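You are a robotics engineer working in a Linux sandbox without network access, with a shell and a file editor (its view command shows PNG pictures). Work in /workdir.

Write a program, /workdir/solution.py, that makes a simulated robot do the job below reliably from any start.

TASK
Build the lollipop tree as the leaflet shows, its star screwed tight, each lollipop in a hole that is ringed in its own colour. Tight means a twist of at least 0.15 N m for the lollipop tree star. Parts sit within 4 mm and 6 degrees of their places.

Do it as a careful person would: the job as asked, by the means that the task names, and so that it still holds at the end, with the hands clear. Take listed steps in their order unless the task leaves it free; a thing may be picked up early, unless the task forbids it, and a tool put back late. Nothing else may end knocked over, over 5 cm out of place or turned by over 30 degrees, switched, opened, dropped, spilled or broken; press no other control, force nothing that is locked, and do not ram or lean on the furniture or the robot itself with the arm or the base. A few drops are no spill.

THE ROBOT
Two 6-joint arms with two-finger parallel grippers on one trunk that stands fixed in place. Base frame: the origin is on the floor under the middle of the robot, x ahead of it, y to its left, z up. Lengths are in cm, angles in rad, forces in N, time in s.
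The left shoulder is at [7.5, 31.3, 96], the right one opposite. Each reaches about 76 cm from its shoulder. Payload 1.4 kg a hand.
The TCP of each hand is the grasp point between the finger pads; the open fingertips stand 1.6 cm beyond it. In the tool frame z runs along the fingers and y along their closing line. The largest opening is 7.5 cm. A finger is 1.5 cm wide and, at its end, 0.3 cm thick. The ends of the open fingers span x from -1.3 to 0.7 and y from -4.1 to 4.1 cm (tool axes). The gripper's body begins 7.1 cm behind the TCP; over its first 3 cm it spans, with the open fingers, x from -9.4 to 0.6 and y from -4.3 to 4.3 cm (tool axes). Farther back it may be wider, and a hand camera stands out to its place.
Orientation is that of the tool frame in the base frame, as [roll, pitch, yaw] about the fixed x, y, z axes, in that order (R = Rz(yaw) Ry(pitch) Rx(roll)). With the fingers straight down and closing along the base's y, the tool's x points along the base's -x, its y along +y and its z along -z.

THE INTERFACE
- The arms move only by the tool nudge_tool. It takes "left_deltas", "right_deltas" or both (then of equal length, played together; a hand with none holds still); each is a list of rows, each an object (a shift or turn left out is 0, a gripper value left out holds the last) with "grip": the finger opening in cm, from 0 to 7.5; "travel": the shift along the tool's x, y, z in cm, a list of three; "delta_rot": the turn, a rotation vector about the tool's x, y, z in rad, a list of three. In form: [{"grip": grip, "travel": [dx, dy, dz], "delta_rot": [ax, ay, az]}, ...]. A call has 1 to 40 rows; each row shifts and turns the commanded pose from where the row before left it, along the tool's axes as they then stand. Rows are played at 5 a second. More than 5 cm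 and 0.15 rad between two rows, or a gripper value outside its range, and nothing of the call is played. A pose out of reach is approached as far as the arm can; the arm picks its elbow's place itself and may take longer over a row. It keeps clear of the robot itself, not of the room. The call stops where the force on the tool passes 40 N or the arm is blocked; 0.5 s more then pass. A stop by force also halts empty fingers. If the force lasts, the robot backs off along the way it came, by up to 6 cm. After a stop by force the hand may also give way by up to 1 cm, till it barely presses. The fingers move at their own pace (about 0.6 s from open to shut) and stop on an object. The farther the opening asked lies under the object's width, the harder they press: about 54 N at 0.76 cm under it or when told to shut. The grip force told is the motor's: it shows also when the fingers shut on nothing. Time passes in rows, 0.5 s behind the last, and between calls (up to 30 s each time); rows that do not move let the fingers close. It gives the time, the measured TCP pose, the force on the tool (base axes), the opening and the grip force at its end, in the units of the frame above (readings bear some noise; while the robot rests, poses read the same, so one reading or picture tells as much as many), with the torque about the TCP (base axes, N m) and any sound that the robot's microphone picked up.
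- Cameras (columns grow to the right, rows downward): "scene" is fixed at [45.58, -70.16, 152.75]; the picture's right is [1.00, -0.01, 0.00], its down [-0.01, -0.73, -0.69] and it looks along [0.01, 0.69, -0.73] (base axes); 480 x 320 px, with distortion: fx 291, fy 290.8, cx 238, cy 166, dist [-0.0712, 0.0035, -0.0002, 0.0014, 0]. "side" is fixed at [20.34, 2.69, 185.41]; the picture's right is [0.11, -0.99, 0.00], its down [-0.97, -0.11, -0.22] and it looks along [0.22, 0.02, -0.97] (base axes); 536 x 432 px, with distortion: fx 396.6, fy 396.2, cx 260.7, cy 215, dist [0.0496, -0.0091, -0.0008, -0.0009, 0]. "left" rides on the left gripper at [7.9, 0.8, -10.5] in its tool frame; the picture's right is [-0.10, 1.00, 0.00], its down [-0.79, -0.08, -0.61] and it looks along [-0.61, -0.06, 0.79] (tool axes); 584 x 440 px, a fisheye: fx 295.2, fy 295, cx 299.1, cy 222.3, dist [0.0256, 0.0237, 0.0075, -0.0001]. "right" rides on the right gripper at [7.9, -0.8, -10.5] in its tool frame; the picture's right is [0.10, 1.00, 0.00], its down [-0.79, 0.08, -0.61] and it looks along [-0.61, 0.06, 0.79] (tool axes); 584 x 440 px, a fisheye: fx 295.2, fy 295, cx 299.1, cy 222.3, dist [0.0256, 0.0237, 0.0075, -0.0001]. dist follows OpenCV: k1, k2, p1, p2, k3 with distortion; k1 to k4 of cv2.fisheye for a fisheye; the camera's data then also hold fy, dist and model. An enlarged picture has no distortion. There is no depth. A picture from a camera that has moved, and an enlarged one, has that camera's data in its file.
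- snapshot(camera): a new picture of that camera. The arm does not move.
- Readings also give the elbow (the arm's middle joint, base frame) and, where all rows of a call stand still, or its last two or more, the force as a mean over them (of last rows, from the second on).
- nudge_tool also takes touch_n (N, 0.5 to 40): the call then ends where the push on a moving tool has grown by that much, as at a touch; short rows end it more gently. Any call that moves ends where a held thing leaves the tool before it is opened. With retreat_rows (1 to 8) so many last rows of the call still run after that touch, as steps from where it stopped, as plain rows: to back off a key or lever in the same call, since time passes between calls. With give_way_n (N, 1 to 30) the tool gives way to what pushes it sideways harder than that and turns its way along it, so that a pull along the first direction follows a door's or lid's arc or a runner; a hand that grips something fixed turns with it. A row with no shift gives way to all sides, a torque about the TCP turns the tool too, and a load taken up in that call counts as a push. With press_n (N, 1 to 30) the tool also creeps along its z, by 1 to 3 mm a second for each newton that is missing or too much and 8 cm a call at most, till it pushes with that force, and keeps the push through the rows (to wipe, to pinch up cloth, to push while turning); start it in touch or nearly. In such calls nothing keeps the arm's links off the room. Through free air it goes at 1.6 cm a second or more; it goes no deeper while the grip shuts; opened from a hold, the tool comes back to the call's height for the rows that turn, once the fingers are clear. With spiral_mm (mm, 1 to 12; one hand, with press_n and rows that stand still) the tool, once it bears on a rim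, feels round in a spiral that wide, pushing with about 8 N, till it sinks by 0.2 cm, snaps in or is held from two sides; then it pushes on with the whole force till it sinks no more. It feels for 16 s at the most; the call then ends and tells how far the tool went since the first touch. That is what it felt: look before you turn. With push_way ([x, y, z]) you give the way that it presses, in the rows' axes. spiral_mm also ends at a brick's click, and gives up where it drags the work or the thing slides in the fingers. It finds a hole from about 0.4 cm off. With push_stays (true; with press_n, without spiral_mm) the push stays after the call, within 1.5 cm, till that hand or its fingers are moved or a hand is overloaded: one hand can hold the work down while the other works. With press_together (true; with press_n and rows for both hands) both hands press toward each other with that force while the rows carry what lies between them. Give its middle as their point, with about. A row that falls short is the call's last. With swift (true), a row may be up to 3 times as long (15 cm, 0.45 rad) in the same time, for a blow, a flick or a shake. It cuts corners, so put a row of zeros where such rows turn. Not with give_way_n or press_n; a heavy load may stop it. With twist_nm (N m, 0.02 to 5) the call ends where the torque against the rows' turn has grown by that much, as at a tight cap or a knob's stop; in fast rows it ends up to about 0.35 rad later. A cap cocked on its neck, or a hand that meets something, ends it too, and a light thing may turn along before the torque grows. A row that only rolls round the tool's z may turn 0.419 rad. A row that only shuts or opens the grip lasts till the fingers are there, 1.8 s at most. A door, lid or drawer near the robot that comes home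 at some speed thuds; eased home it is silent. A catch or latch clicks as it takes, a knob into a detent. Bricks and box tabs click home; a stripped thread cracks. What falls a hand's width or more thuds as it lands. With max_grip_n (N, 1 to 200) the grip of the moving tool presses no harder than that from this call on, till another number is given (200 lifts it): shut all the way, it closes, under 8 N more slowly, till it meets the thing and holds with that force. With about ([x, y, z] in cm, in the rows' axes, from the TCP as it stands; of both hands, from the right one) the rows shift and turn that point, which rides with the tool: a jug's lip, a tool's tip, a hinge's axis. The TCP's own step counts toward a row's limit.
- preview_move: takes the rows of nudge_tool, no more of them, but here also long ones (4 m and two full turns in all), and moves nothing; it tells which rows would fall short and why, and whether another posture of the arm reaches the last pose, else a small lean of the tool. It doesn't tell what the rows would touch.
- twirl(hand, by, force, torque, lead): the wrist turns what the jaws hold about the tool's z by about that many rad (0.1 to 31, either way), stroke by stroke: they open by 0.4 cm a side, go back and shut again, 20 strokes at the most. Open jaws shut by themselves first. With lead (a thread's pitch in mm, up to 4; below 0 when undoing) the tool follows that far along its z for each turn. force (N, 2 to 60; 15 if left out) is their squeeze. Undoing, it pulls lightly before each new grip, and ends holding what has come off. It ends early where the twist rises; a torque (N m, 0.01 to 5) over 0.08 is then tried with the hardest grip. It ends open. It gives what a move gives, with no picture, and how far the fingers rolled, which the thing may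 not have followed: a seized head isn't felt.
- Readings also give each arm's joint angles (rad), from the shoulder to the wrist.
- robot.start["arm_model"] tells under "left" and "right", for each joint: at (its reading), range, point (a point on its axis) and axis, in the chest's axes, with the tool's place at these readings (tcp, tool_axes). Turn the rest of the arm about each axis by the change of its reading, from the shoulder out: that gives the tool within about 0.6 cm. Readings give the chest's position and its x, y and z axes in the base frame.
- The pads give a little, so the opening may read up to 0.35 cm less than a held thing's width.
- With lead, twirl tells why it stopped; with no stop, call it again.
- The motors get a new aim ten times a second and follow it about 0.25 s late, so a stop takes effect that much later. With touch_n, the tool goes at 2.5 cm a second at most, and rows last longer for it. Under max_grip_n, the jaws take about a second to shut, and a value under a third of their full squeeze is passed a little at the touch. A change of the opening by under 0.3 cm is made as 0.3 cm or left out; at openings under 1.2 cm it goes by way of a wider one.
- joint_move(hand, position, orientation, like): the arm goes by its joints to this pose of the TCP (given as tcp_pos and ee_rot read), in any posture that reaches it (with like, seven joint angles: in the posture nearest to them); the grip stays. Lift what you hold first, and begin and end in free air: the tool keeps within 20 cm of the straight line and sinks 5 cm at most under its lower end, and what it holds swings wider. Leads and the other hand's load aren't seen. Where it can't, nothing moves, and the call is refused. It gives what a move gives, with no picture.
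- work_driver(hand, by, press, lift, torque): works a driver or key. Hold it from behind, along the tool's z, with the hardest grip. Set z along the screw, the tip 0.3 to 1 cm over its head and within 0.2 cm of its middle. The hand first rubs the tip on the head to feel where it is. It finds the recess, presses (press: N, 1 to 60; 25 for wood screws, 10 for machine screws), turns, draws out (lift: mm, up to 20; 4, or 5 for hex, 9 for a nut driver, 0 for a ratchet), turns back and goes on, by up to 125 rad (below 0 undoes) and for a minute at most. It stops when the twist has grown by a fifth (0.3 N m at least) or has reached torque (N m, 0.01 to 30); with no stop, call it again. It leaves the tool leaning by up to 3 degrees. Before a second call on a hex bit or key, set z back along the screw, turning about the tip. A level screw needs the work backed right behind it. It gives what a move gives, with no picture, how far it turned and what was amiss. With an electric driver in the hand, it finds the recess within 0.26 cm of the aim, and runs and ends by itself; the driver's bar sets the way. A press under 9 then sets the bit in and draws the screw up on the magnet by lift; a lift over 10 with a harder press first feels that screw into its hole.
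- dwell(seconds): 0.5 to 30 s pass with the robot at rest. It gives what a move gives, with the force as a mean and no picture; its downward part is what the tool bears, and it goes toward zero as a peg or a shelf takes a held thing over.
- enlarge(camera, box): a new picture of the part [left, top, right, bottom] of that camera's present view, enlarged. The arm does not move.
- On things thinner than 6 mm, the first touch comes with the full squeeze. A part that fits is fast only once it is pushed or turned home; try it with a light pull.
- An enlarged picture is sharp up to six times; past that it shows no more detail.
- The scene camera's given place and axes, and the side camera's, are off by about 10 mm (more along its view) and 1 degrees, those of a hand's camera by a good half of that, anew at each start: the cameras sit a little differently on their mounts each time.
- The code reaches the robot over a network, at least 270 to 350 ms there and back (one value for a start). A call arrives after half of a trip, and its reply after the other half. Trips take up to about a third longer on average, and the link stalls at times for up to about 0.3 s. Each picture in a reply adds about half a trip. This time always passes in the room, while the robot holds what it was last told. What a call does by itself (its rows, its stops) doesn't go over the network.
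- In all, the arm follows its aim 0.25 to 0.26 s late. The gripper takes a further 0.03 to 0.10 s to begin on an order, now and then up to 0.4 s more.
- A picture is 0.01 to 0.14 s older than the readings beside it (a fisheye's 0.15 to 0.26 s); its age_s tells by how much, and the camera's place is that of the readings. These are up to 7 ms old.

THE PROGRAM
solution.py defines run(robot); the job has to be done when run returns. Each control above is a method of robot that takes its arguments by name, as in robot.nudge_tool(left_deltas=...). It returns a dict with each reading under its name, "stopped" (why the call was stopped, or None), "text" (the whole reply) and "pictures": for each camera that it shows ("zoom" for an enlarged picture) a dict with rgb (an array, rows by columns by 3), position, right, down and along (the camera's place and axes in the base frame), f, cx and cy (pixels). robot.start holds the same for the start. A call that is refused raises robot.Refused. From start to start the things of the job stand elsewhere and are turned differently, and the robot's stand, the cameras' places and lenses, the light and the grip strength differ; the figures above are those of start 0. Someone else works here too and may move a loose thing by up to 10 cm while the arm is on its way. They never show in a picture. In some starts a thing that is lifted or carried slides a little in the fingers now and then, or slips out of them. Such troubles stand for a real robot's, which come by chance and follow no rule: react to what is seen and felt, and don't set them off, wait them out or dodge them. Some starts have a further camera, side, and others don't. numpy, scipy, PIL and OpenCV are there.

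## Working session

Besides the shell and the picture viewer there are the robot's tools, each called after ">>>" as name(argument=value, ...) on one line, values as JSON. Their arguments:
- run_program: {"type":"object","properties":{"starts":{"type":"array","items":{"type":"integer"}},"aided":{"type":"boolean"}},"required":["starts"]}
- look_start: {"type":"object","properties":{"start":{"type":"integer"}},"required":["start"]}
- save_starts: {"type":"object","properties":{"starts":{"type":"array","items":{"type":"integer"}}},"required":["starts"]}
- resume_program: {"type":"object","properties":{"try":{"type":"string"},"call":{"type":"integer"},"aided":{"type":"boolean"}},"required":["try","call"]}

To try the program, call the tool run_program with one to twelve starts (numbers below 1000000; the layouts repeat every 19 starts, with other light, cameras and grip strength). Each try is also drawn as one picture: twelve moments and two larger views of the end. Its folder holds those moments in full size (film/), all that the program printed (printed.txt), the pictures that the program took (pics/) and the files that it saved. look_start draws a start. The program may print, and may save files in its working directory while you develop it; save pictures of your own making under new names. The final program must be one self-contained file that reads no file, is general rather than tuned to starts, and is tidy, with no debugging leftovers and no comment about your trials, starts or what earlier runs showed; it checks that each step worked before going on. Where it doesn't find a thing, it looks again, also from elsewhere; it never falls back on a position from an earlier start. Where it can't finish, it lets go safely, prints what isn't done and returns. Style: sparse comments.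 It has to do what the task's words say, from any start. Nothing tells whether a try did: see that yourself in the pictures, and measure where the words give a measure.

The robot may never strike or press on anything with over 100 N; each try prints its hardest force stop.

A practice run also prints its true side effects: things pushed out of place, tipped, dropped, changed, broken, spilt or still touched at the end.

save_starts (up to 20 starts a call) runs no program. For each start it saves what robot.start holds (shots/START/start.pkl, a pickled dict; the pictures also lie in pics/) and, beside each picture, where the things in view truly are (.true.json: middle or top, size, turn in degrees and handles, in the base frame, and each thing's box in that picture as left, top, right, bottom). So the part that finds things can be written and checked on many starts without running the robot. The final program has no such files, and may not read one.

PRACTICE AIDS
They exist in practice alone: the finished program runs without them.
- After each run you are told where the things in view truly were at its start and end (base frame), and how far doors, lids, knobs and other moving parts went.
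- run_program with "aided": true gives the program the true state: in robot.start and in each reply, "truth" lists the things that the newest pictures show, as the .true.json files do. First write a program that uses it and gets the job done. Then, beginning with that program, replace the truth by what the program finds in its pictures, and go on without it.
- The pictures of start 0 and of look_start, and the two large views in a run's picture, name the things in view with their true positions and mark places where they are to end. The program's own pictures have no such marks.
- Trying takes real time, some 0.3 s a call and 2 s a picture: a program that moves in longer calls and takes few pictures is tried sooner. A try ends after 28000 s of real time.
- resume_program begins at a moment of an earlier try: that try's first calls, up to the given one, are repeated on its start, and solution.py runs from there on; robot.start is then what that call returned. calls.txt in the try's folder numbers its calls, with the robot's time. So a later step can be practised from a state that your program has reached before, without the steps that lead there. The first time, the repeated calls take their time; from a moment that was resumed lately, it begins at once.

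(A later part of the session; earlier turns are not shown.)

```bash
cd /workdir && cat dev/p2c.py dev/p3.py
```

```text
# ---------------------------------------------------------------- finding the parts

SWEETS = ['red', 'orange', 'green', 'blue', 'purple', 'pink']
PAINT = {'trunk': 'wood', 'tier': 'white', 'bead': 'teal', 'star': 'yellow'}
MIDDLE = {'lollipop': 0, 'trunk': BODY / 2, 'tier': DISC, 'bead': BEAD / 2, 'star': 2.3}


class Thing:
    def __init__(self, kind, T, colour=None):
        self.kind, self.T, self.colour = kind, T, colour or PAINT[kind]
        self.name, self.label = f'{colour} {kind}' if colour else kind, colour or kind
        self.pieces = [(self.colour if c is None else c, points) for c, points in SHAPES[kind]]
        self.holder, self.placed, self.failures = None, False, []

    @property
    def middle(self):
        return at(self.T) + MIDDLE[self.kind] * axis(self.T)

    def showing(self, views):
        """The nearest views that show this thing's colour where it is taken to be."""
        def shows(view):
            patch = view.project(carry(frame(self.middle, self.middle - at(view.T)), circle(8, 0.7)))
            return np.mean((unlike(view.sample(view.tone, patch), self.colour) < 2.5) * view.sample(unhidden(view), patch)) > 0.4

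        return sorted([v for v in views if norm(at(v.T) - self.middle) < 55 and shows(v)], key=lambda v: norm(at(v.T) - self.middle))[:6]


def woodiness(view):
    def grade():
        u, v = view.tone[..., 0], view.tone[..., 1]
        return np.clip((u - 0.42) / 0.13, 0, 1) * (u < 0.9) * (np.abs(v - 0.2 * u) < 0.09)

    return view.kept('woodiness', grade)


class Census:
    """For each cell of a box of space, the share of the views that show each colour there."""
    STEP = 0.6

    def __init__(self, views, low, high):
        self.low, self.views = np.array(low), views
        axes = [np.arange(a, b, self.STEP, dtype=np.float32) for a, b in zip(low, high)]
        cells = np.stack(grid(*axes), 1)
        counts = np.zeros((len(COLOURS) + 2, len(cells)), np.float32)
        for view in views:
            near = np.flatnonzero(norm(cells - at(view.T)) < 48)
            px = np.rint(view.project(cells[near]))
            clear = view.sample(unhidden(view), px) > 0.5
            near, px = near[clear], px[clear]
            counts[view.sample(colours(view), px).astype(int), near] += 1
            counts[-1, near] += view.sample(woodiness(view), px)
        self.shares = (counts / np.maximum(counts[:-1].sum(0) + 0.5, 3)).reshape([-1] + [len(a) for a in axes])

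    def share(self, colour):
        return self.shares[-1 if colour == 'wood' else COLOURS.index(colour)]

    def peaks(self, colour, least, apart, most):
        level = ndimage.gaussian_filter(self.share(colour), 1.0, mode='constant')
        tops = np.argwhere((level > least) & (level == ndimage.maximum_filter(level, 3)))
        found = []
        for point in tops[np.argsort(-level[tuple(tops.T)])] * self.STEP + self.low:
            if len(found) < most and all(norm(point - p) > apart for p in found):
                found.append(point)
        return found

    def filled(self, colour, points):
        return ndimage.map_coordinates(self.share(colour), np.moveaxis((points - self.low) / self.STEP, -1, 0), order=1).mean(-1)


def stick_direction(views, colour, ball, ways):
    """Of the given directions from the ball, the one in which the views show a stick."""
    score = np.zeros(len(ways))
    for view in views:
        def ridge():
            blue = np.log(view.smooth[..., 2])
            crest = cv2.morphologyEx(blue, cv2.MORPH_TOPHAT, cv2.getStructuringElement(cv2.MORPH_ELLIPSE, (15, 15)))
            return cv2.GaussianBlur(np.clip(crest / 0.3, 0, 1) * (norm(view.tone[..., :2]) < 0.3), (0, 0), 1.2)

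        shaft = view.project(ball + ways[:, None] * np.linspace(NECK + 0.2, TIP - 0.2, 14)[:, None])
        length = np.sin(angle(ways, ball - at(view.T)))
        score += view.sample(view.kept('ridge', ridge), shaft).mean(1) * np.minimum(2 * length, 1)
        score += 0.3 * view.sample(painted(view, colour), view.project(ball + 1.8 * ways)) * (length > 0.75)
    return ways[np.argmax(score)]


def round_spots(view, colour):
    """Where balls of a colour would be that look like the round spots of this view."""
    def search():
        mask = ndimage.binary_fill_holes(cv2.morphologyEx(painted(view, colour), cv2.MORPH_CLOSE, np.ones((3, 3))) > 0)
        depth = cv2.distanceTransform(mask.astype(np.uint8), cv2.DIST_L2, cv2.DIST_MASK_PRECISE)
        peaks = np.argwhere((depth > 4) & (depth == cv2.dilate(depth, np.ones((11, 11)))))[:, ::-1]
        spots = []
        for px in peaks:
            E = frame(at(view.T), view.ray(px))
            cone = np.linspace(0.5, 1.7, 31) * depth[px[1], px[0]] / view.f[0]
            rays = unit(circle(24)[:, None] * cone[:, None] + Z)
            line = view.project(carry(E, rays))
            inside = view.sample(mask.astype(np.float32), line) > 0.5
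            end = inside.argmin(1)
            good = ~inside.all(1) & (end > 0) & (view.sample(unhidden(view), line[np.arange(24), (end + 4).clip(0, 30)]) > 0.5)
            rim, weight = rays[np.arange(24), end], good * 1.0
            for _ in range(6):
                m = np.linalg.lstsq(rim * weight[:, None], weight, rcond=None)[0]
                radius = np.arccos(1 / max(norm(m), 1 + 1e-6))
                off = angle(rim, m) / radius - 1
                weight = good / (1 + (off / 0.05) ** 2)
            centre = carry(E, [unit(m) * 0.965 * BALL / np.sin(radius)])[0]
            if (good & (np.abs(off) < 0.08)).sum() >= 13 and all(angle(centre - at(E), s - at(E)) > radius for s in spots):
                spots.append(centre)
        return carry(inv(view.T), np.reshape(spots, (-1, 3)))

    return carry(view.T, view.kept('spots ' + colour, search))


def find_balls(views, colour):
    """Centres of balls that at least two views agree on, each with those views."""
    spots = [(v, p) for v in views for p in round_spots(v, colour) if norm(p - at(v.T)) < 60]
    if not spots:
        return []
    centres, eyes = np.array([p for _, p in spots]), np.array([at(v.T) for v, _ in spots])
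    rays, far = unit(centres - eyes), norm(centres - eyes)[:, None, None]
    lengthwise = rays[:, :, None] * rays[:, None]
    trust = (np.eye(3) - lengthwise) / (0.1 + 0.004 * far) ** 2 + lengthwise / (0.002 * far ** 2 + 0.02 * far) ** 2
    blend = lambda w: np.linalg.solve(np.tensordot(w, trust, 1), np.tensordot(w, trust @ centres[..., None], 1))[..., 0]
    free, found = np.ones(len(spots), bool), []
    i, j = np.triu_indices(len(spots))
    guesses = blend(np.eye(len(spots))[i] + np.eye(len(spots))[j])
    off = guesses[:, None] - centres
    misfit = np.einsum('gsi,sij,gsj->gs', off, trust, off)
    while True:
        gain = np.maximum(10 - misfit, 0) * free
        members = gain[np.argmax(gain.sum(1))] > 0
        if gain.sum(1).max() < 13:
            return found
        ball = blend(members * 1.0)
        if np.median(far[members, 0, 0] / norm(ball - eyes[members])) < 1.2:
            found.append((ball, [spots[k][0] for k in np.flatnonzero(members)]))
        free &= ~members


def lollipop_at(views, colour, ball, shown, ways):
    near = [v for v in views if norm(at(v.T) - ball) < 48]
    thing = Thing('lollipop', frame(ball, -stick_direction(near, colour, ball, ways)), colour)
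    shown = sorted(shown, key=lambda v: norm(at(v.T) - ball))[:5]
    thing.T, thing.quality = fit(shown, thing.pieces, thing.T, [0.3, 0.3, 0.3, 0.05, 0.05, 1e-3], (0.3, 0.15, 0.1))
    return thing


def best_fit(kind, views, guesses):
    """The thing at the best of the guessed poses after fitting, or None."""
    best = None
    for T in guesses:
        thing = Thing(kind, T)
        shown = thing.showing(views)
        if len(shown) >= 2:
            thing.T, thing.quality = fit(shown, thing.pieces, T, [0.4] * 3 + [0.12, 0.12, 0.3], (0.5, 0.4, 0.3, 0.2, 0.15, 0.1))
            LOG('      guess', kind, thing.middle, axis(thing.T), thing.quality) if OFF == '2' else 0  #D
            if thing.quality > (best.quality if best else 0.25):
                best = thing
    return best


def trunk_likeness(views, T):
    """How well the views show the edges of a trunk's body, square ends and rod at each of the poses."""
    along = np.array([0.5, 2.2, 3.9, 5.6, 7.3, -0.9, 8.4, 9.3, 10.2, 11.6, 12.6, 13.6])
    radius = np.array([1.5] * 5 + [0.8] * 4 + [0.3] * 3)
    offsets = np.stack([np.maximum(radius - 0.4, 0), radius + 0.4], 1)[:, None] * np.array([[1], [-1]])
    spine = at(T)[:, None] + along[:, None] * axis(T)[:, None]
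    score, weight = np.zeros(spine.shape[:2]), np.zeros(spine.shape[:2])
    for view in views:
        k = np.flatnonzero((norm(spine[:, 3] - at(view.T)) < 45) & (view.sample(unhidden(view), view.project(spine[:, 3])) > 0.5))
        if len(k):
            across = np.cross(axis(T)[k], unit(spine[k, 3] - at(view.T)))
            px = view.project(spine[k])[:, :, None, None]
            px = px + (view.project(spine[k] + unit(across)[:, None])[:, :, None, None] - px) * offsets[..., None]
            inner, outer = np.moveaxis(view.sample(view.tone, px), -2, 0)
            suits = np.where(along[:, None] > SHAFT, inner[..., 0] < 0.3, (unlike(inner, 'wood') < 2) & (inner[..., 0] > outer[..., 0]))
            seen = view.sample(unhidden(view), px[:, :, 0, 0]) * np.clip(norm(across) * 4 - 1, 0, 1)[:, None]
            score[k] += seen * (suits * np.tanh(norm((inner - outer) * [1, 1, 0.4]) / 0.12)).mean(-1)
            weight[k] += seen
    parts = [score[:, k].sum(1) / (weight[:, k].sum(1) + 3) + 0.02 for k in (np.s_[:5], np.s_[5:9], np.s_[9:])]
    return np.prod(parts, 0) ** (1 / 3)


def find_trunk(census, floor):
    """The trunk, standing or lying."""
    random = np.random.default_rng(0)
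    cells = np.argwhere(census.share('wood').max(2) > 0.3) * census.STEP + census.low[:2]
    core = np.vstack([circle(3, 0.7, z) for z in np.linspace(1, BODY - 1, 4)])
    guesses = []
    for ways, heights, most in ([Z], (1.0, 1.8), 1500), (circle(48), (1.1,), 12000):
        spots = np.vstack([np.c_[cells, np.full(len(cells), floor + z)] for z in heights])
        T = np.concatenate([frame(spots - BODY / 2 * way * [1, 1, 0], way) for way in ways])
        fill = census.filled('wood', carry(T, core))
        T = T[np.argsort(-fill)[:min(most, (fill > 0.25).sum())]]
        T = T[np.argsort(-trunk_likeness(census.views, T))[:15]]
        for size in (0.4, 0.3, 0.2, 0.15) if len(T) else ():
            tries = T[:, None] @ twist(np.r_[[np.zeros(6)], random.normal(0, size, (30, 6)) * [1, 1, 1.5, 0.15, 0.15, 0]])
            score = trunk_likeness(census.views, tries.reshape(-1, 4, 4)).reshape(len(T), -1)
            T = tries[np.arange(len(T)), score.argmax(1)]
        guesses += list(zip(score.max(1), T)) if len(T) else []
    LOG('      trunk', [(round(g[0], 2), at(g[1]), axis(g[1])) for g in sorted(guesses, key=lambda g: -g[0])[:30:14]]) if OFF == '2' else 0  #D
    best = [T for score, T in sorted(guesses, key=lambda g: -g[0])[:1] if score > 0.3]
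    return best_fit('trunk', census.views, [T @ turn(Z, roll) for T in best for roll in np.arange(3) * PI / 6])


def extents(view, colour, point):
    """Directions across the view, and how far the coloured patch at the point reaches in each."""
    steps = np.arange(-5.5, 5.5, 0.1)
    plane = np.stack([*np.meshgrid(steps, steps), np.zeros((len(steps),) * 2)], -1)
    E = frame(point, point - at(view.T))
    px = view.project(carry(E, plane))
    tone = view.sample(view.tone, px) * [1, 1, 0] + np.multiply(TONES[colour], Z)
    labels = ndimage.label(ndimage.binary_opening(unlike(tone, colour) < 2.3))[0]
    middle = np.bincount(labels[norm(plane) < 1.2], minlength=2)[1:]
    patch = labels == middle.argmax() + 1
    if not middle.max():
        return np.zeros((0, 4))
    cut = ndimage.binary_dilation(view.sample(unhidden(view), px) < 0.5, iterations=3, border_value=1)[patch]
    reach = plane[patch] @ circle(16).T
    return np.c_[circle(16) @ E[:3, :3].T, reach.max(0) + 0.1][~cut[reach.argmax(0)]]


def find_small(census, kind):
    """The bead or the star, in any attitude."""
    thing = Thing(kind, pose())
    corners = np.vstack([p[::len(p) // 32 + 1] for _, p in thing.pieces]) - MIDDLE[kind] * Z
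    turns = (frame([0, 0, 0], directions(300))[:, None] @ turn(Z, np.arange(0, PI, PI / 10 if kind == 'star' else 4))).reshape(-1, 4, 4)
    guesses = []
    for point in census.peaks(thing.colour, 0.3, 4, 3):
        views = Thing(kind, pose(point - MIDDLE[kind] * Z)).showing(census.views)
        seen = np.vstack([extents(v, thing.colour, point) for v in views] + [np.zeros((0, 4))])
        if len(seen) < 20:
            continue
        ways = seen[:, :3]
        short = seen[:, 3] - (carry(turns, corners) @ ways.T).max(1)
        weight = np.ones_like(short)
        for _ in range(4):
            shift = np.linalg.solve(ways.T * weight[:, None] @ ways + 0.01 * np.eye(3), ((weight * short) @ ways)[..., None])[..., 0]
            weight = 1 / (1 + ((short - shift @ ways.T) / 0.2) ** 2)
        guesses += [pose(point + shift[k]) @ turns[k] @ pose(-MIDDLE[kind] * Z) for k in np.argsort(-weight.sum(1))[:2]]
        guesses += [pose(point + shift[np.argmax(weight.sum(1))] - BEAD / 2 * Z)] * (kind == 'bead')
    thing = best_fit(kind, census.views, guesses)
    if thing and kind == 'bead' and axis(thing.T)[2] < 0:
        thing.T = thing.T @ pose(BEAD * Z) @ turn(X, PI)
    return thing


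def fit_rings(views, T, holes, spread, limits=(1.0, 0.3, 0.15)):
    """The pose near T at which the holes suit the rings in the views, and how many rings were matched."""
    sights = []
    for view in views:
        points = carry(T, holes)
        scale = view.f[0] / norm(points - at(view.T))
        marks = ring_marks(view, min(2.6 * scale.max(), 150))
        if marks:
            sights.append((view, np.array([m[0] for m in marks]), scale))
    start, x, count = T, np.zeros(6), 0
    for limit in limits:
        pairs = []
        for view, px, scale in sights:
            gap = norm(view.project(carry(T, holes))[:, None] - px) / scale[:, None]
            seen = gap.min(1) < limit
            pairs.append((view, holes[seen], px[gap.argmin(1)[seen]], scale[seen, None]))
        count = sum(len(p[1]) for p in pairs)
        miss = lambda x: np.concatenate([((v.project(carry(start @ twist(x), h)) - px) / s).ravel() / 0.03 for v, h, px, s in pairs] + [x / spread])
        x = least_squares(miss, x, loss='soft_l1').x
        T = start @ twist(x)
    return T, count


def find_tier(views, level):
    """The tier from its pink rings, which lie near the given height."""
    guesses = []
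    for view in views:
        marks = [m[0] for m in ring_marks(view, 37) if min(m[1], key=m[1].get) == 'pink' and view.ray(m[0])[2] < -0.4]
        for a, b, c in itertools.permutations(view.on_level(np.reshape(marks, (-1, 2)), level), 3):
            if abs(norm(a - c) - 9.2) < 1.3 and norm((a + c) / 2 + np.cross(Z, a - c) / 2 - b) < 1:
                guesses.append(frame((a + c) / 2 - DISC * Z, Z, a - c) @ turn(Z, PI / 4))
    guesses = np.reshape(guesses, (-1, 4, 4))
    while len(guesses):
        alike = norm(at(guesses)[:, None] - at(guesses)) < 1.5
        best = np.argmax(alike.sum(1))
        near = sorted([v for v in views if v.sample(painted(v, 'pink'), v.project(carry(guesses[best], TIER_HOLES + 0.6 * X))).sum() > 1.5],
                      key=lambda v: norm(at(v.T) - at(guesses[best])))[:5]
        T, count = fit_rings(near, guesses[best], TIER_HOLES, [1, 1, 1, 0.1, 0.1, 0.2], (1.5, 0.7, 0.5))
        LOG('      tier', at(T), axis(T), count, len(near)) if OFF == '2' else 0  #D
        if count >= 6 and axis(T)[2] > 0.9:
            return Thing('tier', T)
        guesses = guesses[~alike[best]]
    return None


# ---------------------------------------------------------------- arms

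EMPTY = 0.1


class Arm:
    def __init__(self, robot, name):
        self.robot, self.name = robot, name
        start = robot.start
        model = start['arm_model'][name]
        self.shoulder = np.array([*model['point'][0][:2], model['point'][1][2]]) + start['chest position']
        self.side = np.sign(self.shoulder[1])
        self.rest = np.array([0.35 * self.side, -0.45, 1.95, 1.2, 0, 0])
        self.error, self.slack, self.motors = np.zeros(17), np.zeros(6), np.zeros(6)
        self.white = np.full(3, 190.0)
        self.load, self.hold, self.grasp, self.held_width = None, None, None, 0
        self.idle_twist = [0.1]
        self.read(start)
        self.aim = self.motors
        self.mount = inv(self.reading) @ camera_pose(start['pictures'][name])
        self.lens = View(self, start['pictures'][name])

    def read(self, reply):
        self.reading = pose(reply[self.name + '_tcp_pos'], Rotation.from_euler('xyz', reply[self.name + '_ee_rot']).as_matrix())
        told = np.delete(reply[self.name + '_joint angles'], 2) - [0, 0, 0, 0, PI / 2, 0]
        before, self.motors = self.motors, self.read_joints(self.reading, told * [-self.side, 1, 1, 1, self.side, -self.side])
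        self.slack = np.clip(self.slack + before - self.motors, -BACKLASH, BACKLASH)
        self.q = self.motors + self.slack
        self.width = reply[self.name + '_grip_width']
        self.force = np.array(reply[self.name + '_ft_force'])
        self.torque = np.array(reply[self.name + '_torque'])
        self.stopped = reply['stopped']
        if self.load:
            self.load.T = self.T @ inv(self.hold)

    def read_joints(self, T, q):
        """The joint angles near q that suit the finer reading of the tool's pose."""
        for _ in range(2):
            M = inv(pose(self.shoulder) @ links(q + 1e-5 * np.eye(7, 6, -1))[-1]) @ T
            miss = np.c_[at(M), 15 * rotvec(M)]
            J = (miss[0] - miss[1:]) / 1e-5
            q = q + np.linalg.solve(J @ J.T + 4 * np.eye(6), J @ miss[0])
        return q

    @property
    def root(self):
        return pose(self.shoulder) @ twist(np.r_[self.error[12:], 0])

    def links(self, q):
        return self.root @ np.array(links(q + self.error[:6]))

    def fk(self, q):
        return self.links(q)[-1]

    def ik(self, T):
        return solve(inv(self.root) @ T) - self.error[:6]

    @property
    def T(self):
        return self.fk(self.q)

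    @property
    def bias(self):
        """The shift from where the tool is to where it is told to be."""
        return pose(at(self.fk(self.aim)) - at(self.T))

    @property
    def eye(self):
        return self.mount @ twist(self.error[6:12])

    def gripper(self, width):
        return np.vstack([hand(width), [*carry(self.eye, [-1.3 * Z])[0], 2.2]])

    def body(self, q, width=None, load=None):
        """Spheres that fill the arm from the elbow on, and whether the hand keeps clear of the arm itself."""
        upper, fore, wrist, yoke, tool = self.links(q)
        limb = np.concatenate([spheres(fore, beads((0, 0, 2), FORE, 5.5, 4.5, 6)), spheres(wrist, beads((0, 0, 0), (4, 0, 0), 4.5, 4, 2))], -2)
        gripper = spheres(tool, self.gripper(self.width if width is None else width))
        root = spheres(upper, beads((0, 0, -4), UPPER * Z, 7, 5, 6))
        apart = lambda a, b: (norm(a[..., None, :3] - b[..., None, :, :3]) - a[..., None, 3] - b[..., None, :, 3]).min((-1, -2))
        camera, bulk = gripper[..., -1:, :], spheres(tool, np.array([[0, 0, 0, 4], [-4.4, 0, -7, 5.5]]))
        clear = (apart(limb, camera) > 0.6) & (apart(root, np.concatenate([camera, bulk], -2)) > 4)
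        parts = [limb, spheres(yoke, beads((-5, 0, 0), (-7.5, 0, 0), 4, 4, 2)), gripper]
        return np.concatenate(parts + ([] if load is None else [spheres(tool, load)]), -2), clear

    def rows(self, start, end, pace):
        """Joint angles and rows that lead the commanded pose straight through joint space."""
        fine = np.linspace(start, end, 25)
        T = links(fine)[-1]
        step = inv(T[:-1]) @ T[1:]
        cost = np.max([norm(at(step)) / 4.5, norm(rotvec(step)) / 0.135, np.abs(np.diff(fine, axis=0)).max(1) / 0.2], 0)
        cost = np.r_[0, np.cumsum(cost + 1e-9)] / pace
        share = np.interp(np.linspace(0, cost[-1], int(cost[-1]) + 2), cost, np.linspace(0, 1, 25))
        q = start + share[:, None] * (end - start)
        T = links(q)[-1]
        return [(a, {'travel': at(s).tolist(), 'delta_rot': rotvec(s).tolist()}) for a, s in zip(q[1:], inv(T[:-1]) @ T[1:])]

    def play(self, path, pace=1.0, width=None, **options):
        """Follows a path of joint angles at a pace for each leg; False if the robot stopped on the way."""
        steps = [s for a, b, p in zip([self.aim, *path], path, np.broadcast_to(pace, len(path))) for s in self.rows(a, b, p)]
        if width is not None and not self.load:
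            steps[0][1]['grip'] = float(width)
        for k in range(0, len(steps), 40):
            self.read(self.robot.nudge_tool(**{self.name + '_deltas': [row for _, row in steps[k:k + 40]]}, **options))
            self.aim = self.motors if self.stopped else steps[k:k + 40][-1][0]
            LOG('   stop', self.name, self.stopped[:140], at(self.T), self.force, self.width) if self.stopped else 0  #D
            if self.load and self.width < 0.55 * self.held_width:
                self.held_width = self.width
                raise Lost(self.load)
            if self.stopped:
                return False
        return True

    def slide(self, T, speed=4.0, **options):
        """Leads the tool in a straight line to a pose, at a speed in cm/s."""
        start = self.fk(self.aim)
        way, swing = at(T) - at(start), rotvec(T @ inv(start))
        share = np.linspace(0, 1, int(max(norm(way), 15 * norm(swing)) / (0.2 * speed)) + 2)[1:, None]
        path = self.ik(pose(at(start) + share * way) @ turn(share * swing) @ pose(R=start[:3, :3]))
        if leeway(path).min() < -0.02:
            raise Trouble(f'the {self.name} arm cannot go straight on')
        return self.play(list(path), **options)

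    def back_off(self, distance):
        """Draws the hand back along its fingers as far as the arm allows."""
        path = self.ik(self.fk(self.aim) @ pose(-np.linspace(1, distance, int(distance))[:, None] * Z))
        path = list(itertools.takewhile(lambda q: leeway(q) > -0.02, path))
        if path:
            self.play(path)

    def settle(self, T, point, within, tries=6):
        """Corrects the aim till a point of the tool is near its place in pose T; gives the offset between aim and T."""
        for _ in range(tries):
            off = (carry(T, [point]) - carry(self.T, [point]))[0]
            if norm(off * [1, 1, 0.6]) < within:
                break
            self.slide(pose(0.6 * off * min(1, 0.6 / norm(off))) @ self.fk(self.aim))
        return pose(at(self.fk(self.aim)) - at(T))

    def grip(self, width, force=200):
        self.read(self.robot.nudge_tool(**{self.name + '_deltas': [{'grip': float(width)}]}, max_grip_n=force))
        return self.width

    def snapshot(self):
        return View(self, self.robot.snapshot(camera=self.name)['pictures'][self.name])

    def zoom(self, points, margin=1.0):
        """An enlarged picture that holds the points with a margin around them."""
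        c = carry(inv(self.T @ self.eye), np.reshape(points, (-1, 3)))
        px = self.lens.pixel(c)
        size = np.array(self.lens.rgb.shape[1::-1])
        half = np.clip(np.ptp(px, axis=0).max() / 2 + margin * self.lens.f[0] / norm(c).min(), 45, size[1] / 2 - 1)
        middle = np.clip((px.min(0) + px.max(0)) / 2, half, size - half)
        box = np.r_[middle - half, middle + half].astype(int).tolist()
        reply = self.robot.enlarge(camera=self.name, box=box)
        return View(self, reply['pictures']['zoom'])
```

```bash
cd /workdir && cat dev/p4.py dev/p5.py
```

```text
# ---------------------------------------------------------------- obstacles and paths

FAR = 3.0


class Solid:
    """A box or an upright cylinder with half sizes, grown by pad."""

    def __init__(self, T, half, pad=0.0, cylinder=False):
        self.T, self.half, self.pad, self.cylinder = T, np.array(half, float), pad, cylinder

    def moved(self, T):
        return Solid(T @ self.T, self.half, self.pad, self.cylinder)

    def distance(self, points):
        local = np.abs((points - at(self.T)) @ self.T[:3, :3])
        out = np.stack([norm(local[..., :2]), local[..., 2]], -1) - self.half[1:] if self.cylinder else local - self.half
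        return norm(np.maximum(out, 0)) + np.minimum(out.max(-1), 0) - self.pad


def block(low, high):
    return Solid(pose(np.add(low, high) / 2), np.subtract(high, low) / 2)


def drum(radius, z0, z1):
    return Solid(pose((z0 + z1) / 2 * Z), (radius, radius, (z1 - z0) / 2), cylinder=True)


def post(z0, z1):
    return block((-SQUARE / 2, -SQUARE / 2, z0), (SQUARE / 2, SQUARE / 2, z1))


SOLIDS = {
    'lollipop': [Solid(pose(), (0, 0, 0), BALL), drum(STICK, -TIP, 0)],
    'trunk': [drum(1.5, 0, BODY), post(-PEG, SHAFT), drum(0.3, SHAFT, ROD)],
    'tier': [drum(6, 0, DISC), drum(1.65, 0, HUB)],
    'bead': [drum(1.4, 0, BEAD)],
    'star': [drum(1.4, 0, 1.5), drum(0.9, 1.5, 2.75), drum(1.3, -0.56, 0.56).moved(pose(3.26 * Z) @ turn(X, PI / 2))]
            + [block((-0.2, -0.56, 0), (0.2, 0.56, 2.2)).moved(pose(3.26 * Z) @ turn(Y, k * 2 * PI / 5)) for k in range(5)],
}
FILLING = {
    'lollipop': np.vstack([[0, 0, 0, BALL], beads((0, 0, -1.6), (0, 0, 0.25 - TIP), 0.35, 0.25, 11)]),
    'trunk': np.vstack([beads((0, 0, 1.2), (0, 0, BODY - 1.2), 1.6, 1.6, 6), beads((0, 0, -0.8), (0, 0, SHAFT - 0.8), 0.85, 0.85, 11),
                        beads((0, 0, SHAFT), (0, 0, ROD - 0.3), 0.35, 0.35, 6)]),
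    'tier': np.vstack([np.c_[np.r_[circle(24, 5.1, 0.93), circle(12, 3.3, 0.93)], np.full(36, 1.0)], [0, 0, 1.5, 1.65]]),
    'bead': np.c_[tube(0.7, 0.7, BEAD - 0.7, 6), np.full(12, 0.75)],
    'star': np.vstack([np.c_[circle(6, 0.7, 0.75), np.full(6, 0.75)], [[0, 0, 3.26, 1.1]],
                       [[1.7 * np.sin(a), 0, 3.26 + 1.7 * np.cos(a), 0.65] for a in np.arange(5) * 2 * PI / 5]]),
}


def solids_of(thing, T=None):
    return [s.moved(thing.T if T is None else T) for s in SOLIDS[thing.kind]]


def gaps(balls, solids, others=None):
    """For each sphere, the gap to the nearest solid or other sphere, up to FAR."""
    flat = np.nan_to_num(balls.reshape(-1, 4))
    gap = np.full(len(flat), FAR)
    low, high = (flat[:, :3] - flat[:, 3:] - FAR).T.copy(), (flat[:, :3] + flat[:, 3:] + FAR).T.copy()
    lowest, highest = low.min(1, initial=np.inf), high.max(1, initial=-np.inf)

    def near(a, b):
        if (a > highest).any() or (b < lowest).any():
            return []
        k = np.flatnonzero((low[2] < b[2]) & (low[1] < b[1]) & (high[1] > a[1]))
        return k[(low[0, k] < b[0]) & (high[0, k] > a[0]) & (high[2, k] > a[2])]

    for solid in solids:
        extent = np.abs(solid.T[:3, :3]) @ solid.half + solid.pad
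        k = near(at(solid.T) - extent, at(solid.T) + extent)
        if len(k):
            gap[k] = np.minimum(gap[k], solid.distance(flat[k, :3]) - flat[k, 3])
    for group in [] if others is None else np.array_split(others, len(others) // 12 + 1):
        k = near((group[:, :3] - group[:, 3:]).min(0), (group[:, :3] + group[:, 3:]).max(0))
        if len(k):
            gap[k] = np.minimum(gap[k], (cdist(flat[k, :3], group[:, :3]) - group[:, 3]).min(1) - flat[k, 3])
    return gap.reshape(balls.shape[:-1])


class Room:
    """The two arms among the things and fixtures that are known."""

    def __init__(self, robot):
        self.arms = [Arm(robot, 'left'), Arm(robot, 'right')]
        self.random = np.random.default_rng(0)
        level = self.arms[0].shoulder[2]
        self.stand = [block((-30, -44, level - 16), (17.7, 44, level - 6)), block((-12, -7, level - 6), (6, 7, level + 90))]
        self.fixtures, self.things = [], []

    def other(self, arm):
        return self.arms[arm is self.arms[0]]

    def solids(self, skip=()):
        return self.stand + self.fixtures + [s for t in self.things if not t.holder and t not in skip for s in solids_of(t)]

    def carried(self, arm):
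        return spheres(inv(arm.hold), FILLING[arm.load.kind]) if arm.load else None

    def clearance(self, arm, q, width=None, skip=(), load='as held', alone=False):
        """The smallest gap around the arm at joint angles q; negative where they can't be taken."""
        q = np.asarray(q)
        gap = np.full(q.shape[:-1], -9.0)
        valid = leeway(q) > 0
        body, clear = arm.body(q[valid].reshape(-1, 6), width, self.carried(arm) if isinstance(load, str) else load)
        other = self.other(arm)
        others = None if alone else other.body(other.q, load=None if other.load in skip else self.carried(other))[0]
        gap[valid] = np.where(clear, gaps(body, self.solids(skip), others).min(-1), -1)
        return gap

    def route(self, arm, goal, width=None, margin=1.5):
        """Joint angles that lead to the goal with room to spare, or None."""
        width = arm.width if arm.load else max(arm.width, width or 0)
        ends = np.array([arm.q, goal])
        tight = self.clearance(arm, ends, width) - 0.15
        marks = lambda q: carry(arm.fk(q), [[0, 0, 1], [9, 0, -11], [-9, 0, -7]])

        def free(a, b):
            a, b = np.broadcast_arrays(np.atleast_2d(a), np.atleast_2d(b))
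            good = np.ones(len(a), bool)
            count = int(np.abs(b - a).max() / 0.035) + 3
            for offset in range(3):
                if good.any():
                    q = a[good] + (b - a)[good] * np.linspace(0, 1, count)[offset::3, None, None]
                    away = norm(marks(q)[..., None, :, :] - marks(ends)).max(-1)
                    good[good] = (self.clearance(arm, q, width) > np.minimum((tight + 0.15 * away).min(-1), margin)).all(0)
            return good

        if free(*ends)[0]:
            return [goal]
        length = lambda a, b: np.abs(b - a).max(-1) + 0.3 * norm(b - a)
        for scatter in (0.2, 0.4, 0.8):
            via = ends[0] + self.random.random((150, 1)) * (goal - ends[0]) + self.random.normal(0, scatter, (150, 6)) * [0.6, 0.6, 0.6, 1, 1, 1.5]
            raised = [arm.ik(pose([dx, 0, dz]) @ arm.fk(q)) for q in ends for dx in (0, -6) for dz in (4, 9, 15)]
            via = np.vstack([via, *raised, arm.rest])
            via = via[(self.clearance(arm, via, width) > margin) & (leeway(via) > 0.03)]
            via = via[np.argsort(length(ends[0], via) + length(via, goal))][:60]
            first, last = [], []
            for batch in np.array_split(via, len(via) // 10 + 1) if len(via) else []:
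                a, b = free(ends[0], batch), free(batch, goal)
                if (a & b).any():
                    return [batch[a & b][0], goal]
                first, last = first + list(batch[a]), last + list(batch[b])
            if first and last:
                pairs = np.array(sorted(itertools.product(first, last), key=lambda p: length(ends[0], p[0]) + length(*p) + length(p[1], goal))[:30])
                good = free(pairs[:, 0], pairs[:, 1])
                if good.any():
                    return [*pairs[good][0], goal]
        return None

    def go(self, arm, goal, width=None):
        if not self.reach(arm, goal, width):
            raise Trouble(f'the {arm.name} arm finds no way')

    def reach(self, arm, goal, width=None):
        for attempt in range(3 * (leeway(goal) > 0)):
            path = self.route(arm, goal, width)
            if path is None and attempt == 0:
                self.park(self.other(arm), strict=False)
                continue
            if path is None:
                break
            ease = path[-1] + ([arm.q, *path][-2] - path[-1]) * min(0.5, 0.05 / (np.abs([arm.q, *path][-2] - path[-1]).max() + 1e-6))
            if arm.play([*path[:-1], ease, path[-1]], [1.0] * len(path) + [0.35], width):
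                off = norm(at(arm.T) - at(arm.fk(arm.aim)))
                LOG('   go', arm.name, len(path), at(arm.T), 'off', off) if off > 0.5 else 0  #D
                arm.aim = arm.aim + (arm.motors - arm.aim) * (1 if off > 1.2 else 0.2)
                return off < 2.5
        return False

    def park(self, arm, strict=True):
        if np.abs(arm.q - arm.rest).max() > 0.1:
            path = self.route(arm, arm.rest)
            if not (path and arm.play(path)) and strict:
                raise Trouble(f'the {arm.name} arm cannot withdraw')

    def lookouts(self, arm, targets, near, far, count=1500, width=7.5):
        """Joint angles from which the arm's camera looks down at one of the targets."""
        rays = unit(np.c_[self.random.uniform(-0.7, 1.3, count), self.random.uniform(-1.2, 1.2, count), -np.ones(count)])
        eyes = np.atleast_2d(targets)[np.arange(count) % len(np.atleast_2d(targets))] - rays * self.random.uniform(near, far, (count, 1))
        q = arm.ik(frame(eyes, rays) @ turn(Z, self.random.uniform(-PI, PI, count)) @ turn(X, -0.33) @ inv(arm.eye))
        q = q[leeway(q) > 0.06]
        return q[self.clearance(arm, q, width) > 1.6]

    def look(self, arm):
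        view = arm.snapshot()
        other = self.other(arm)
        view.others = other.body(other.q)[0]
        return view


# ---------------------------------------------------------------- getting to know the table

BASE_HEIGHT, MAT_HEIGHT, RACK_HEIGHT = 2.3, 0.9, 2.3
WANTED = {'trunk': 1, 'tier': 1, 'bead': 1, 'star': 1, 'red': 2, 'orange': 2, 'green': 2, 'blue': 2, 'purple': 2, 'pink': 4}


def base_solid(T):
    return drum(10.5, -BASE_HEIGHT, 0).moved(T)


def top_view(views, points, ayes, noes, screen=None):
    """Where the views show the first colours rather than the second, leaving out what the screening spheres hide."""
    vote = np.array([(name in ayes) - (name in noes) for name in COLOURS + ['']], np.float32)
    total = np.zeros(points.shape[:-1], np.float32)
    for view in views:
        image = vote[colours(view).astype(int)] * unhidden(view)
        for ball in [] if screen is None else screen[(screen[:, :3] - at(view.T)) @ axis(view.T) > 5]:
            cv2.circle(image, tuple(view.project(ball[:3]).astype(int).tolist()), int(view.f[0] * (ball[3] + 0.25) / norm(ball[:3] - at(view.T))), 0, -1)
        near = points[..., 2] - view.T[2, 3] < -0.5 * norm(points - at(view.T))
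        total[near] += view.sample(image, view.project(points[near])) * (-unit(points[near] - at(view.T))[:, 2] - 0.5)
    return ndimage.uniform_filter(total, 3) > 0.15


def level_grid(T, xs, ys, step):
    x, y = np.meshgrid(np.arange(*xs, step), np.arange(*ys, step), indexing='ij')
    return carry(T, np.stack([x, y, 0 * x], -1))


def rectangles(mask, points, least):
    """Pose and half sizes of the rectangle that most of each large patch's rim follows, the largest first."""
    labels, _ = ndimage.label(mask)
    step = norm(points[1, 0] - points[0, 0])
    area = step ** 2 * np.bincount(labels.ravel())[1:]
    for k in np.argsort(-area)[:(area >= least).sum()]:
        patch = ndimage.binary_fill_holes(labels == k + 1)
        rim = points[patch & ~ndimage.binary_erosion(patch)]
        middle = np.median(points[patch], axis=0)
        half = [step * np.percentile(n[n > 0], 60) / 2 for n in (patch.sum(0), patch.sum(1))]
        place = lambda x: pose(middle + [*x[:2], 0]) @ turn(Z, x[2] / 20)
        x = np.r_[0, 0, 0, half]
        for scale in (1.5, 0.25):
            x = least_squares(lambda x: np.r_[(np.abs(carry(inv(place(x)), rim))[:, :2] - x[3:]).max(1), 0.03 * x[:3]], x, loss='cauchy', f_scale=scale).x
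        yield place(x), x[3:] + step / 2


class Table(Room):
    """Finds the base, the fixtures around it and the loose parts."""
    census, base = None, pose()

    def solids(self, skip=()):
        return super().solids(skip) + [base_solid(self.base)]

    def survey(self):
        self.views = []
        level = self.arms[0].shoulder[2]
        self.fixtures = [block((18, -90, 0), (120, 90, level - 3.5))]
        for arm in self.arms:
            self.go(arm, arm.rest, 7.5)
        self.base = self.search_base(level - 19)
        self.keep_high(15.5)
        for arm in self.arms:
            self.circle_base(arm, 9)
            self.park(arm)
        self.base, rings, self.ring_colours = ring_sights(self.views)
        self.base = calibrate(self.arms, self.base, rings)
        self.keep_high(13.5)
        for arm in self.arms:
            self.cover(arm, level_grid(self.base @ pose([0, 31 * arm.side, 0]), (-17, 17), (-15, 16), 3).reshape(-1, 3), 8, self.views)
            self.park(arm)
        SAVE('survey', (self, getattr(self.arms[0].robot, 'start').get('truth')))  #D
        self.take_stock(rings)

    def keep_high(self, height):
        x, _, z = at(self.base)
        self.fixtures = [block((18, -90, 0), (120, 90, z + height)), block((x + 13, -90, 0), (120, 90, 170))]

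    @property
    def floor(self):
        return self.base[2, 3] - BASE_HEIGHT

    def take_stock(self, rings):
        for view in self.views:
            view.place()
        balls = [b for colour in SWEETS for b in [(colour, *b) for b in find_balls(self.views, colour)] if len(b[2]) > 5]
        sights = [(v, k, carry(inv(v.T), [min(round_spots(v, colour), key=lambda p: angle(p - at(v.T), ball - at(v.T)))])[0])
                  for k, (colour, ball, shown) in enumerate(balls) for v in shown]
        self.map_table()
        inset = np.array([(self.mat_size - np.abs(carry(inv(self.mat), [ball])[0, :2])).min() for _, ball, _ in balls])
        levels = np.where(np.abs(inset) > 0.7, BALL - BASE_HEIGHT - MAT_HEIGHT * (inset < 0), 99)
        self.base = calibrate(self.arms, self.base, rings, sights, levels)
        for view in self.views:
            view.place()
        self.map_table()
        for name in WANTED:
            self.things += self.find(name, self.views)[:WANTED[name]]
        self.map_racks()

    def map_table(self):
        """The mat, the table under it, the leaflet that leans behind it and the corner where the shelf stands."""
        points = level_grid(pose([*self.base[:2, 3], self.floor]), (-30, 30), (-60, 60), 0.4)
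        mat = ndimage.binary_opening(top_view(self.views, points, ['mat'], ['table', 'wood', 'white', 'brown']), iterations=2)
        labels = ndimage.label(ndimage.binary_closing(mat, np.ones((3, 7))))[0]
        mat = filled_hull(labels == np.bincount(labels.ravel())[1:].argmax() + 1)
        self.mat, self.mat_size = next(rectangles(mat, points, 0))
        x, y = self.mat_size
        solids = [block((-x, -y, -3), (x, y, 0)), block((-x - 4, -y - 3, -8), (x + 40, y + 50, -MAT_HEIGHT)),
                  block((x + 1.5, -y - 60, -70), (x + 40, -y - 3, 110)), block((x + 24, -y - 60, -70), (x + 40, y + 50, 110))]
        points = level_grid(self.mat @ pose(-MAT_HEIGHT * Z), (x, x + 10), (-y, y), 0.4)
        for T, (depth, width) in rectangles(top_view(self.views, points, ['white'], ['table', 'wood', 'mat']), points, 40):
            solids.append(block((0, -width - 1, -25), (36, width + 1, 0.5)).moved(inv(self.mat) @ T @ pose(-depth * X) @ turn(Y, -1.1)))
        self.fixtures = [s.moved(self.mat) for s in solids]

    def map_racks(self):
        trunk = np.vstack([np.zeros((0, 4))] + [spheres(t.T, FILLING['trunk']) for t in self.things if t.kind == 'trunk'])
        x, y = self.mat_size - 0.7
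        wooden = True
        for height in (0.2, RACK_HEIGHT):
            points = level_grid(self.mat @ pose(height * Z), (-x, x), (-y, y), 0.2)
            wooden &= top_view(self.views, points, ['wood', 'table', 'brown'], ['mat', 'dark', 'steel', 'white', 'yellow'], trunk)
        wooden = ndimage.binary_opening(ndimage.binary_fill_holes(wooden), np.ones((8, 8)))
        for T, half in rectangles(wooden, points, 17):
            self.fixtures.append(block([*-half, -RACK_HEIGHT], [*half, 0]).moved(T))
            LOG('   rack', at(inv(self.base) @ T), rotvec(inv(self.base) @ T)[2], 2 * half) if OFF == '2' else 0  #D

    def find(self, name, views, around=None):
        """The things of this name that the views show, on the whole table or around a point, the surest first."""
        x, y = self.mat_size
        corners = carry(self.mat, brick([-x - 6, x + 16], [-y - 5, y + 18], [-1, 10]))
        low, high = corners.min(0), corners.max(0)
        if around is not None:
            low, high = np.maximum(low, around - [16, 16, 20]), np.minimum(high, around + [16, 16, 20])
        if name in SWEETS:
            balls = sorted(find_balls(views, name), key=lambda b: -len(b[1]))
            return [lollipop_at(views, name, ball, shown, self.stick_ways(ball)) for ball, shown in balls
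                    if (low - [0, 0, 2] < ball).all() and (ball < high).all() and base_solid(self.base).distance(ball) > 0.7]
        if name == 'tier':
            return [t for t in [find_tier(views, self.floor + DISC)] if t]
        if self.census is None or self.census.views is not views:
            self.census = Census(views, low, high)
        return [t for t in [find_trunk(self.census, self.floor) if name == 'trunk' else find_small(self.census, name)] if t]

    def stick_ways(self, ball):
        ways = directions(4000)
        tips = carry(inv(self.mat), ball + TIP * ways)
        overhang = tips[:, 1] < -self.mat_size[1] - 2
        if ball[2] > self.floor + 5:
            return ways[ways[:, 2] < -0.9]
        return ways[((tips[:, 2] > -MAT_HEIGHT) | overhang) & (ways[:, 2] < 0.75)]

    def search_base(self, level):
        for x, y in (45, 0), (45, 12), (45, -12), (56, 0), (34, 0), (45, 25), (45, -25):
            for arm in self.arms:
                q = self.lookouts(arm, [x, y, level], 34, 40)
                if len(q) and self.reach(arm, q[np.argmax(-axis(arm.fk(q) @ arm.eye)[:, 2] - 0.2 * np.abs(q - arm.q).max(1))]):
                    view = self.look(arm)
                    spot = spot_base(view)
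                    if spot:
                        self.views.append(view)
                        return spot[0]
                self.park(arm)
        raise Trouble('the base is not in sight')

    def circle_base(self, arm, count):
        """Takes pictures of the base in postures that differ as much as they can."""
        self.park(self.other(arm))
        q = self.lookouts(arm, at(self.base), 24, 40, 5000)
        rings = carry(inv(arm.fk(q) @ arm.eye), carry(self.base, BASE_HOLES))
        q = q[(arm.lens.sample(unhidden(arm.lens), arm.lens.pixel(rings)) > 0.5).sum(1) >= 9]
        traits, chosen = q * [2, 1, 1, 1, 1, 0.6], [0]
        while len(chosen) < min(count + 4, len(q)):
            chosen.append(np.argmax(norm(traits[:, None] - traits[chosen]).min(1)))
        todo, spare, good = list(q[chosen[:count]]), list(q[chosen[count:]]), 0
        while todo:
            self.reach(arm, todo.pop(np.argmin(np.abs(np.array(todo) - arm.q).max(1))))
            self.views.append(self.look(arm))
            if spot_base(self.views[-1]):
                good += 1
            elif spare:
                todo.append(spare.pop(0))
        if good < 5:
            raise Trouble(f'the {arm.name} camera cannot make out the base')

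    def cover(self, arm, points, count, known, near=20):
        """Adds pictures to the known ones that show the points from new directions."""
        def worth(E):
            c = carry(inv(E), points)
            rays = unit(points - at(E)[..., None, :])
            shown = arm.lens.sample(unhidden(arm.lens), arm.lens.pixel(c)) * (c[..., 2] > 0.55 * norm(c))
            return shown * np.clip((50 - norm(c)) / 20, 0, 1) * np.clip(-2.5 * rays[..., 2] - 1, 0, 1), rays

        q = self.lookouts(arm, self.random.permutation(points), near, 40, 5000)[:400]
        gain, rays = worth(arm.fk(q) @ arm.eye)
        counted = 0
        for _ in range(min(count, len(q))):
            for view in known[counted:]:
                had, ways = worth(view.T)
                gain = gain * (1 - had * (0.4 + 0.6 * np.exp(-(angle(rays, ways) / 0.4) ** 2)))
            counted = len(known)
            best = np.argmax(gain.sum(1) / (4 + np.abs(q - arm.q).max(1)))
            gain[best] = 0
            if self.reach(arm, q[best], 7.5):
                known.append(self.look(arm))
```

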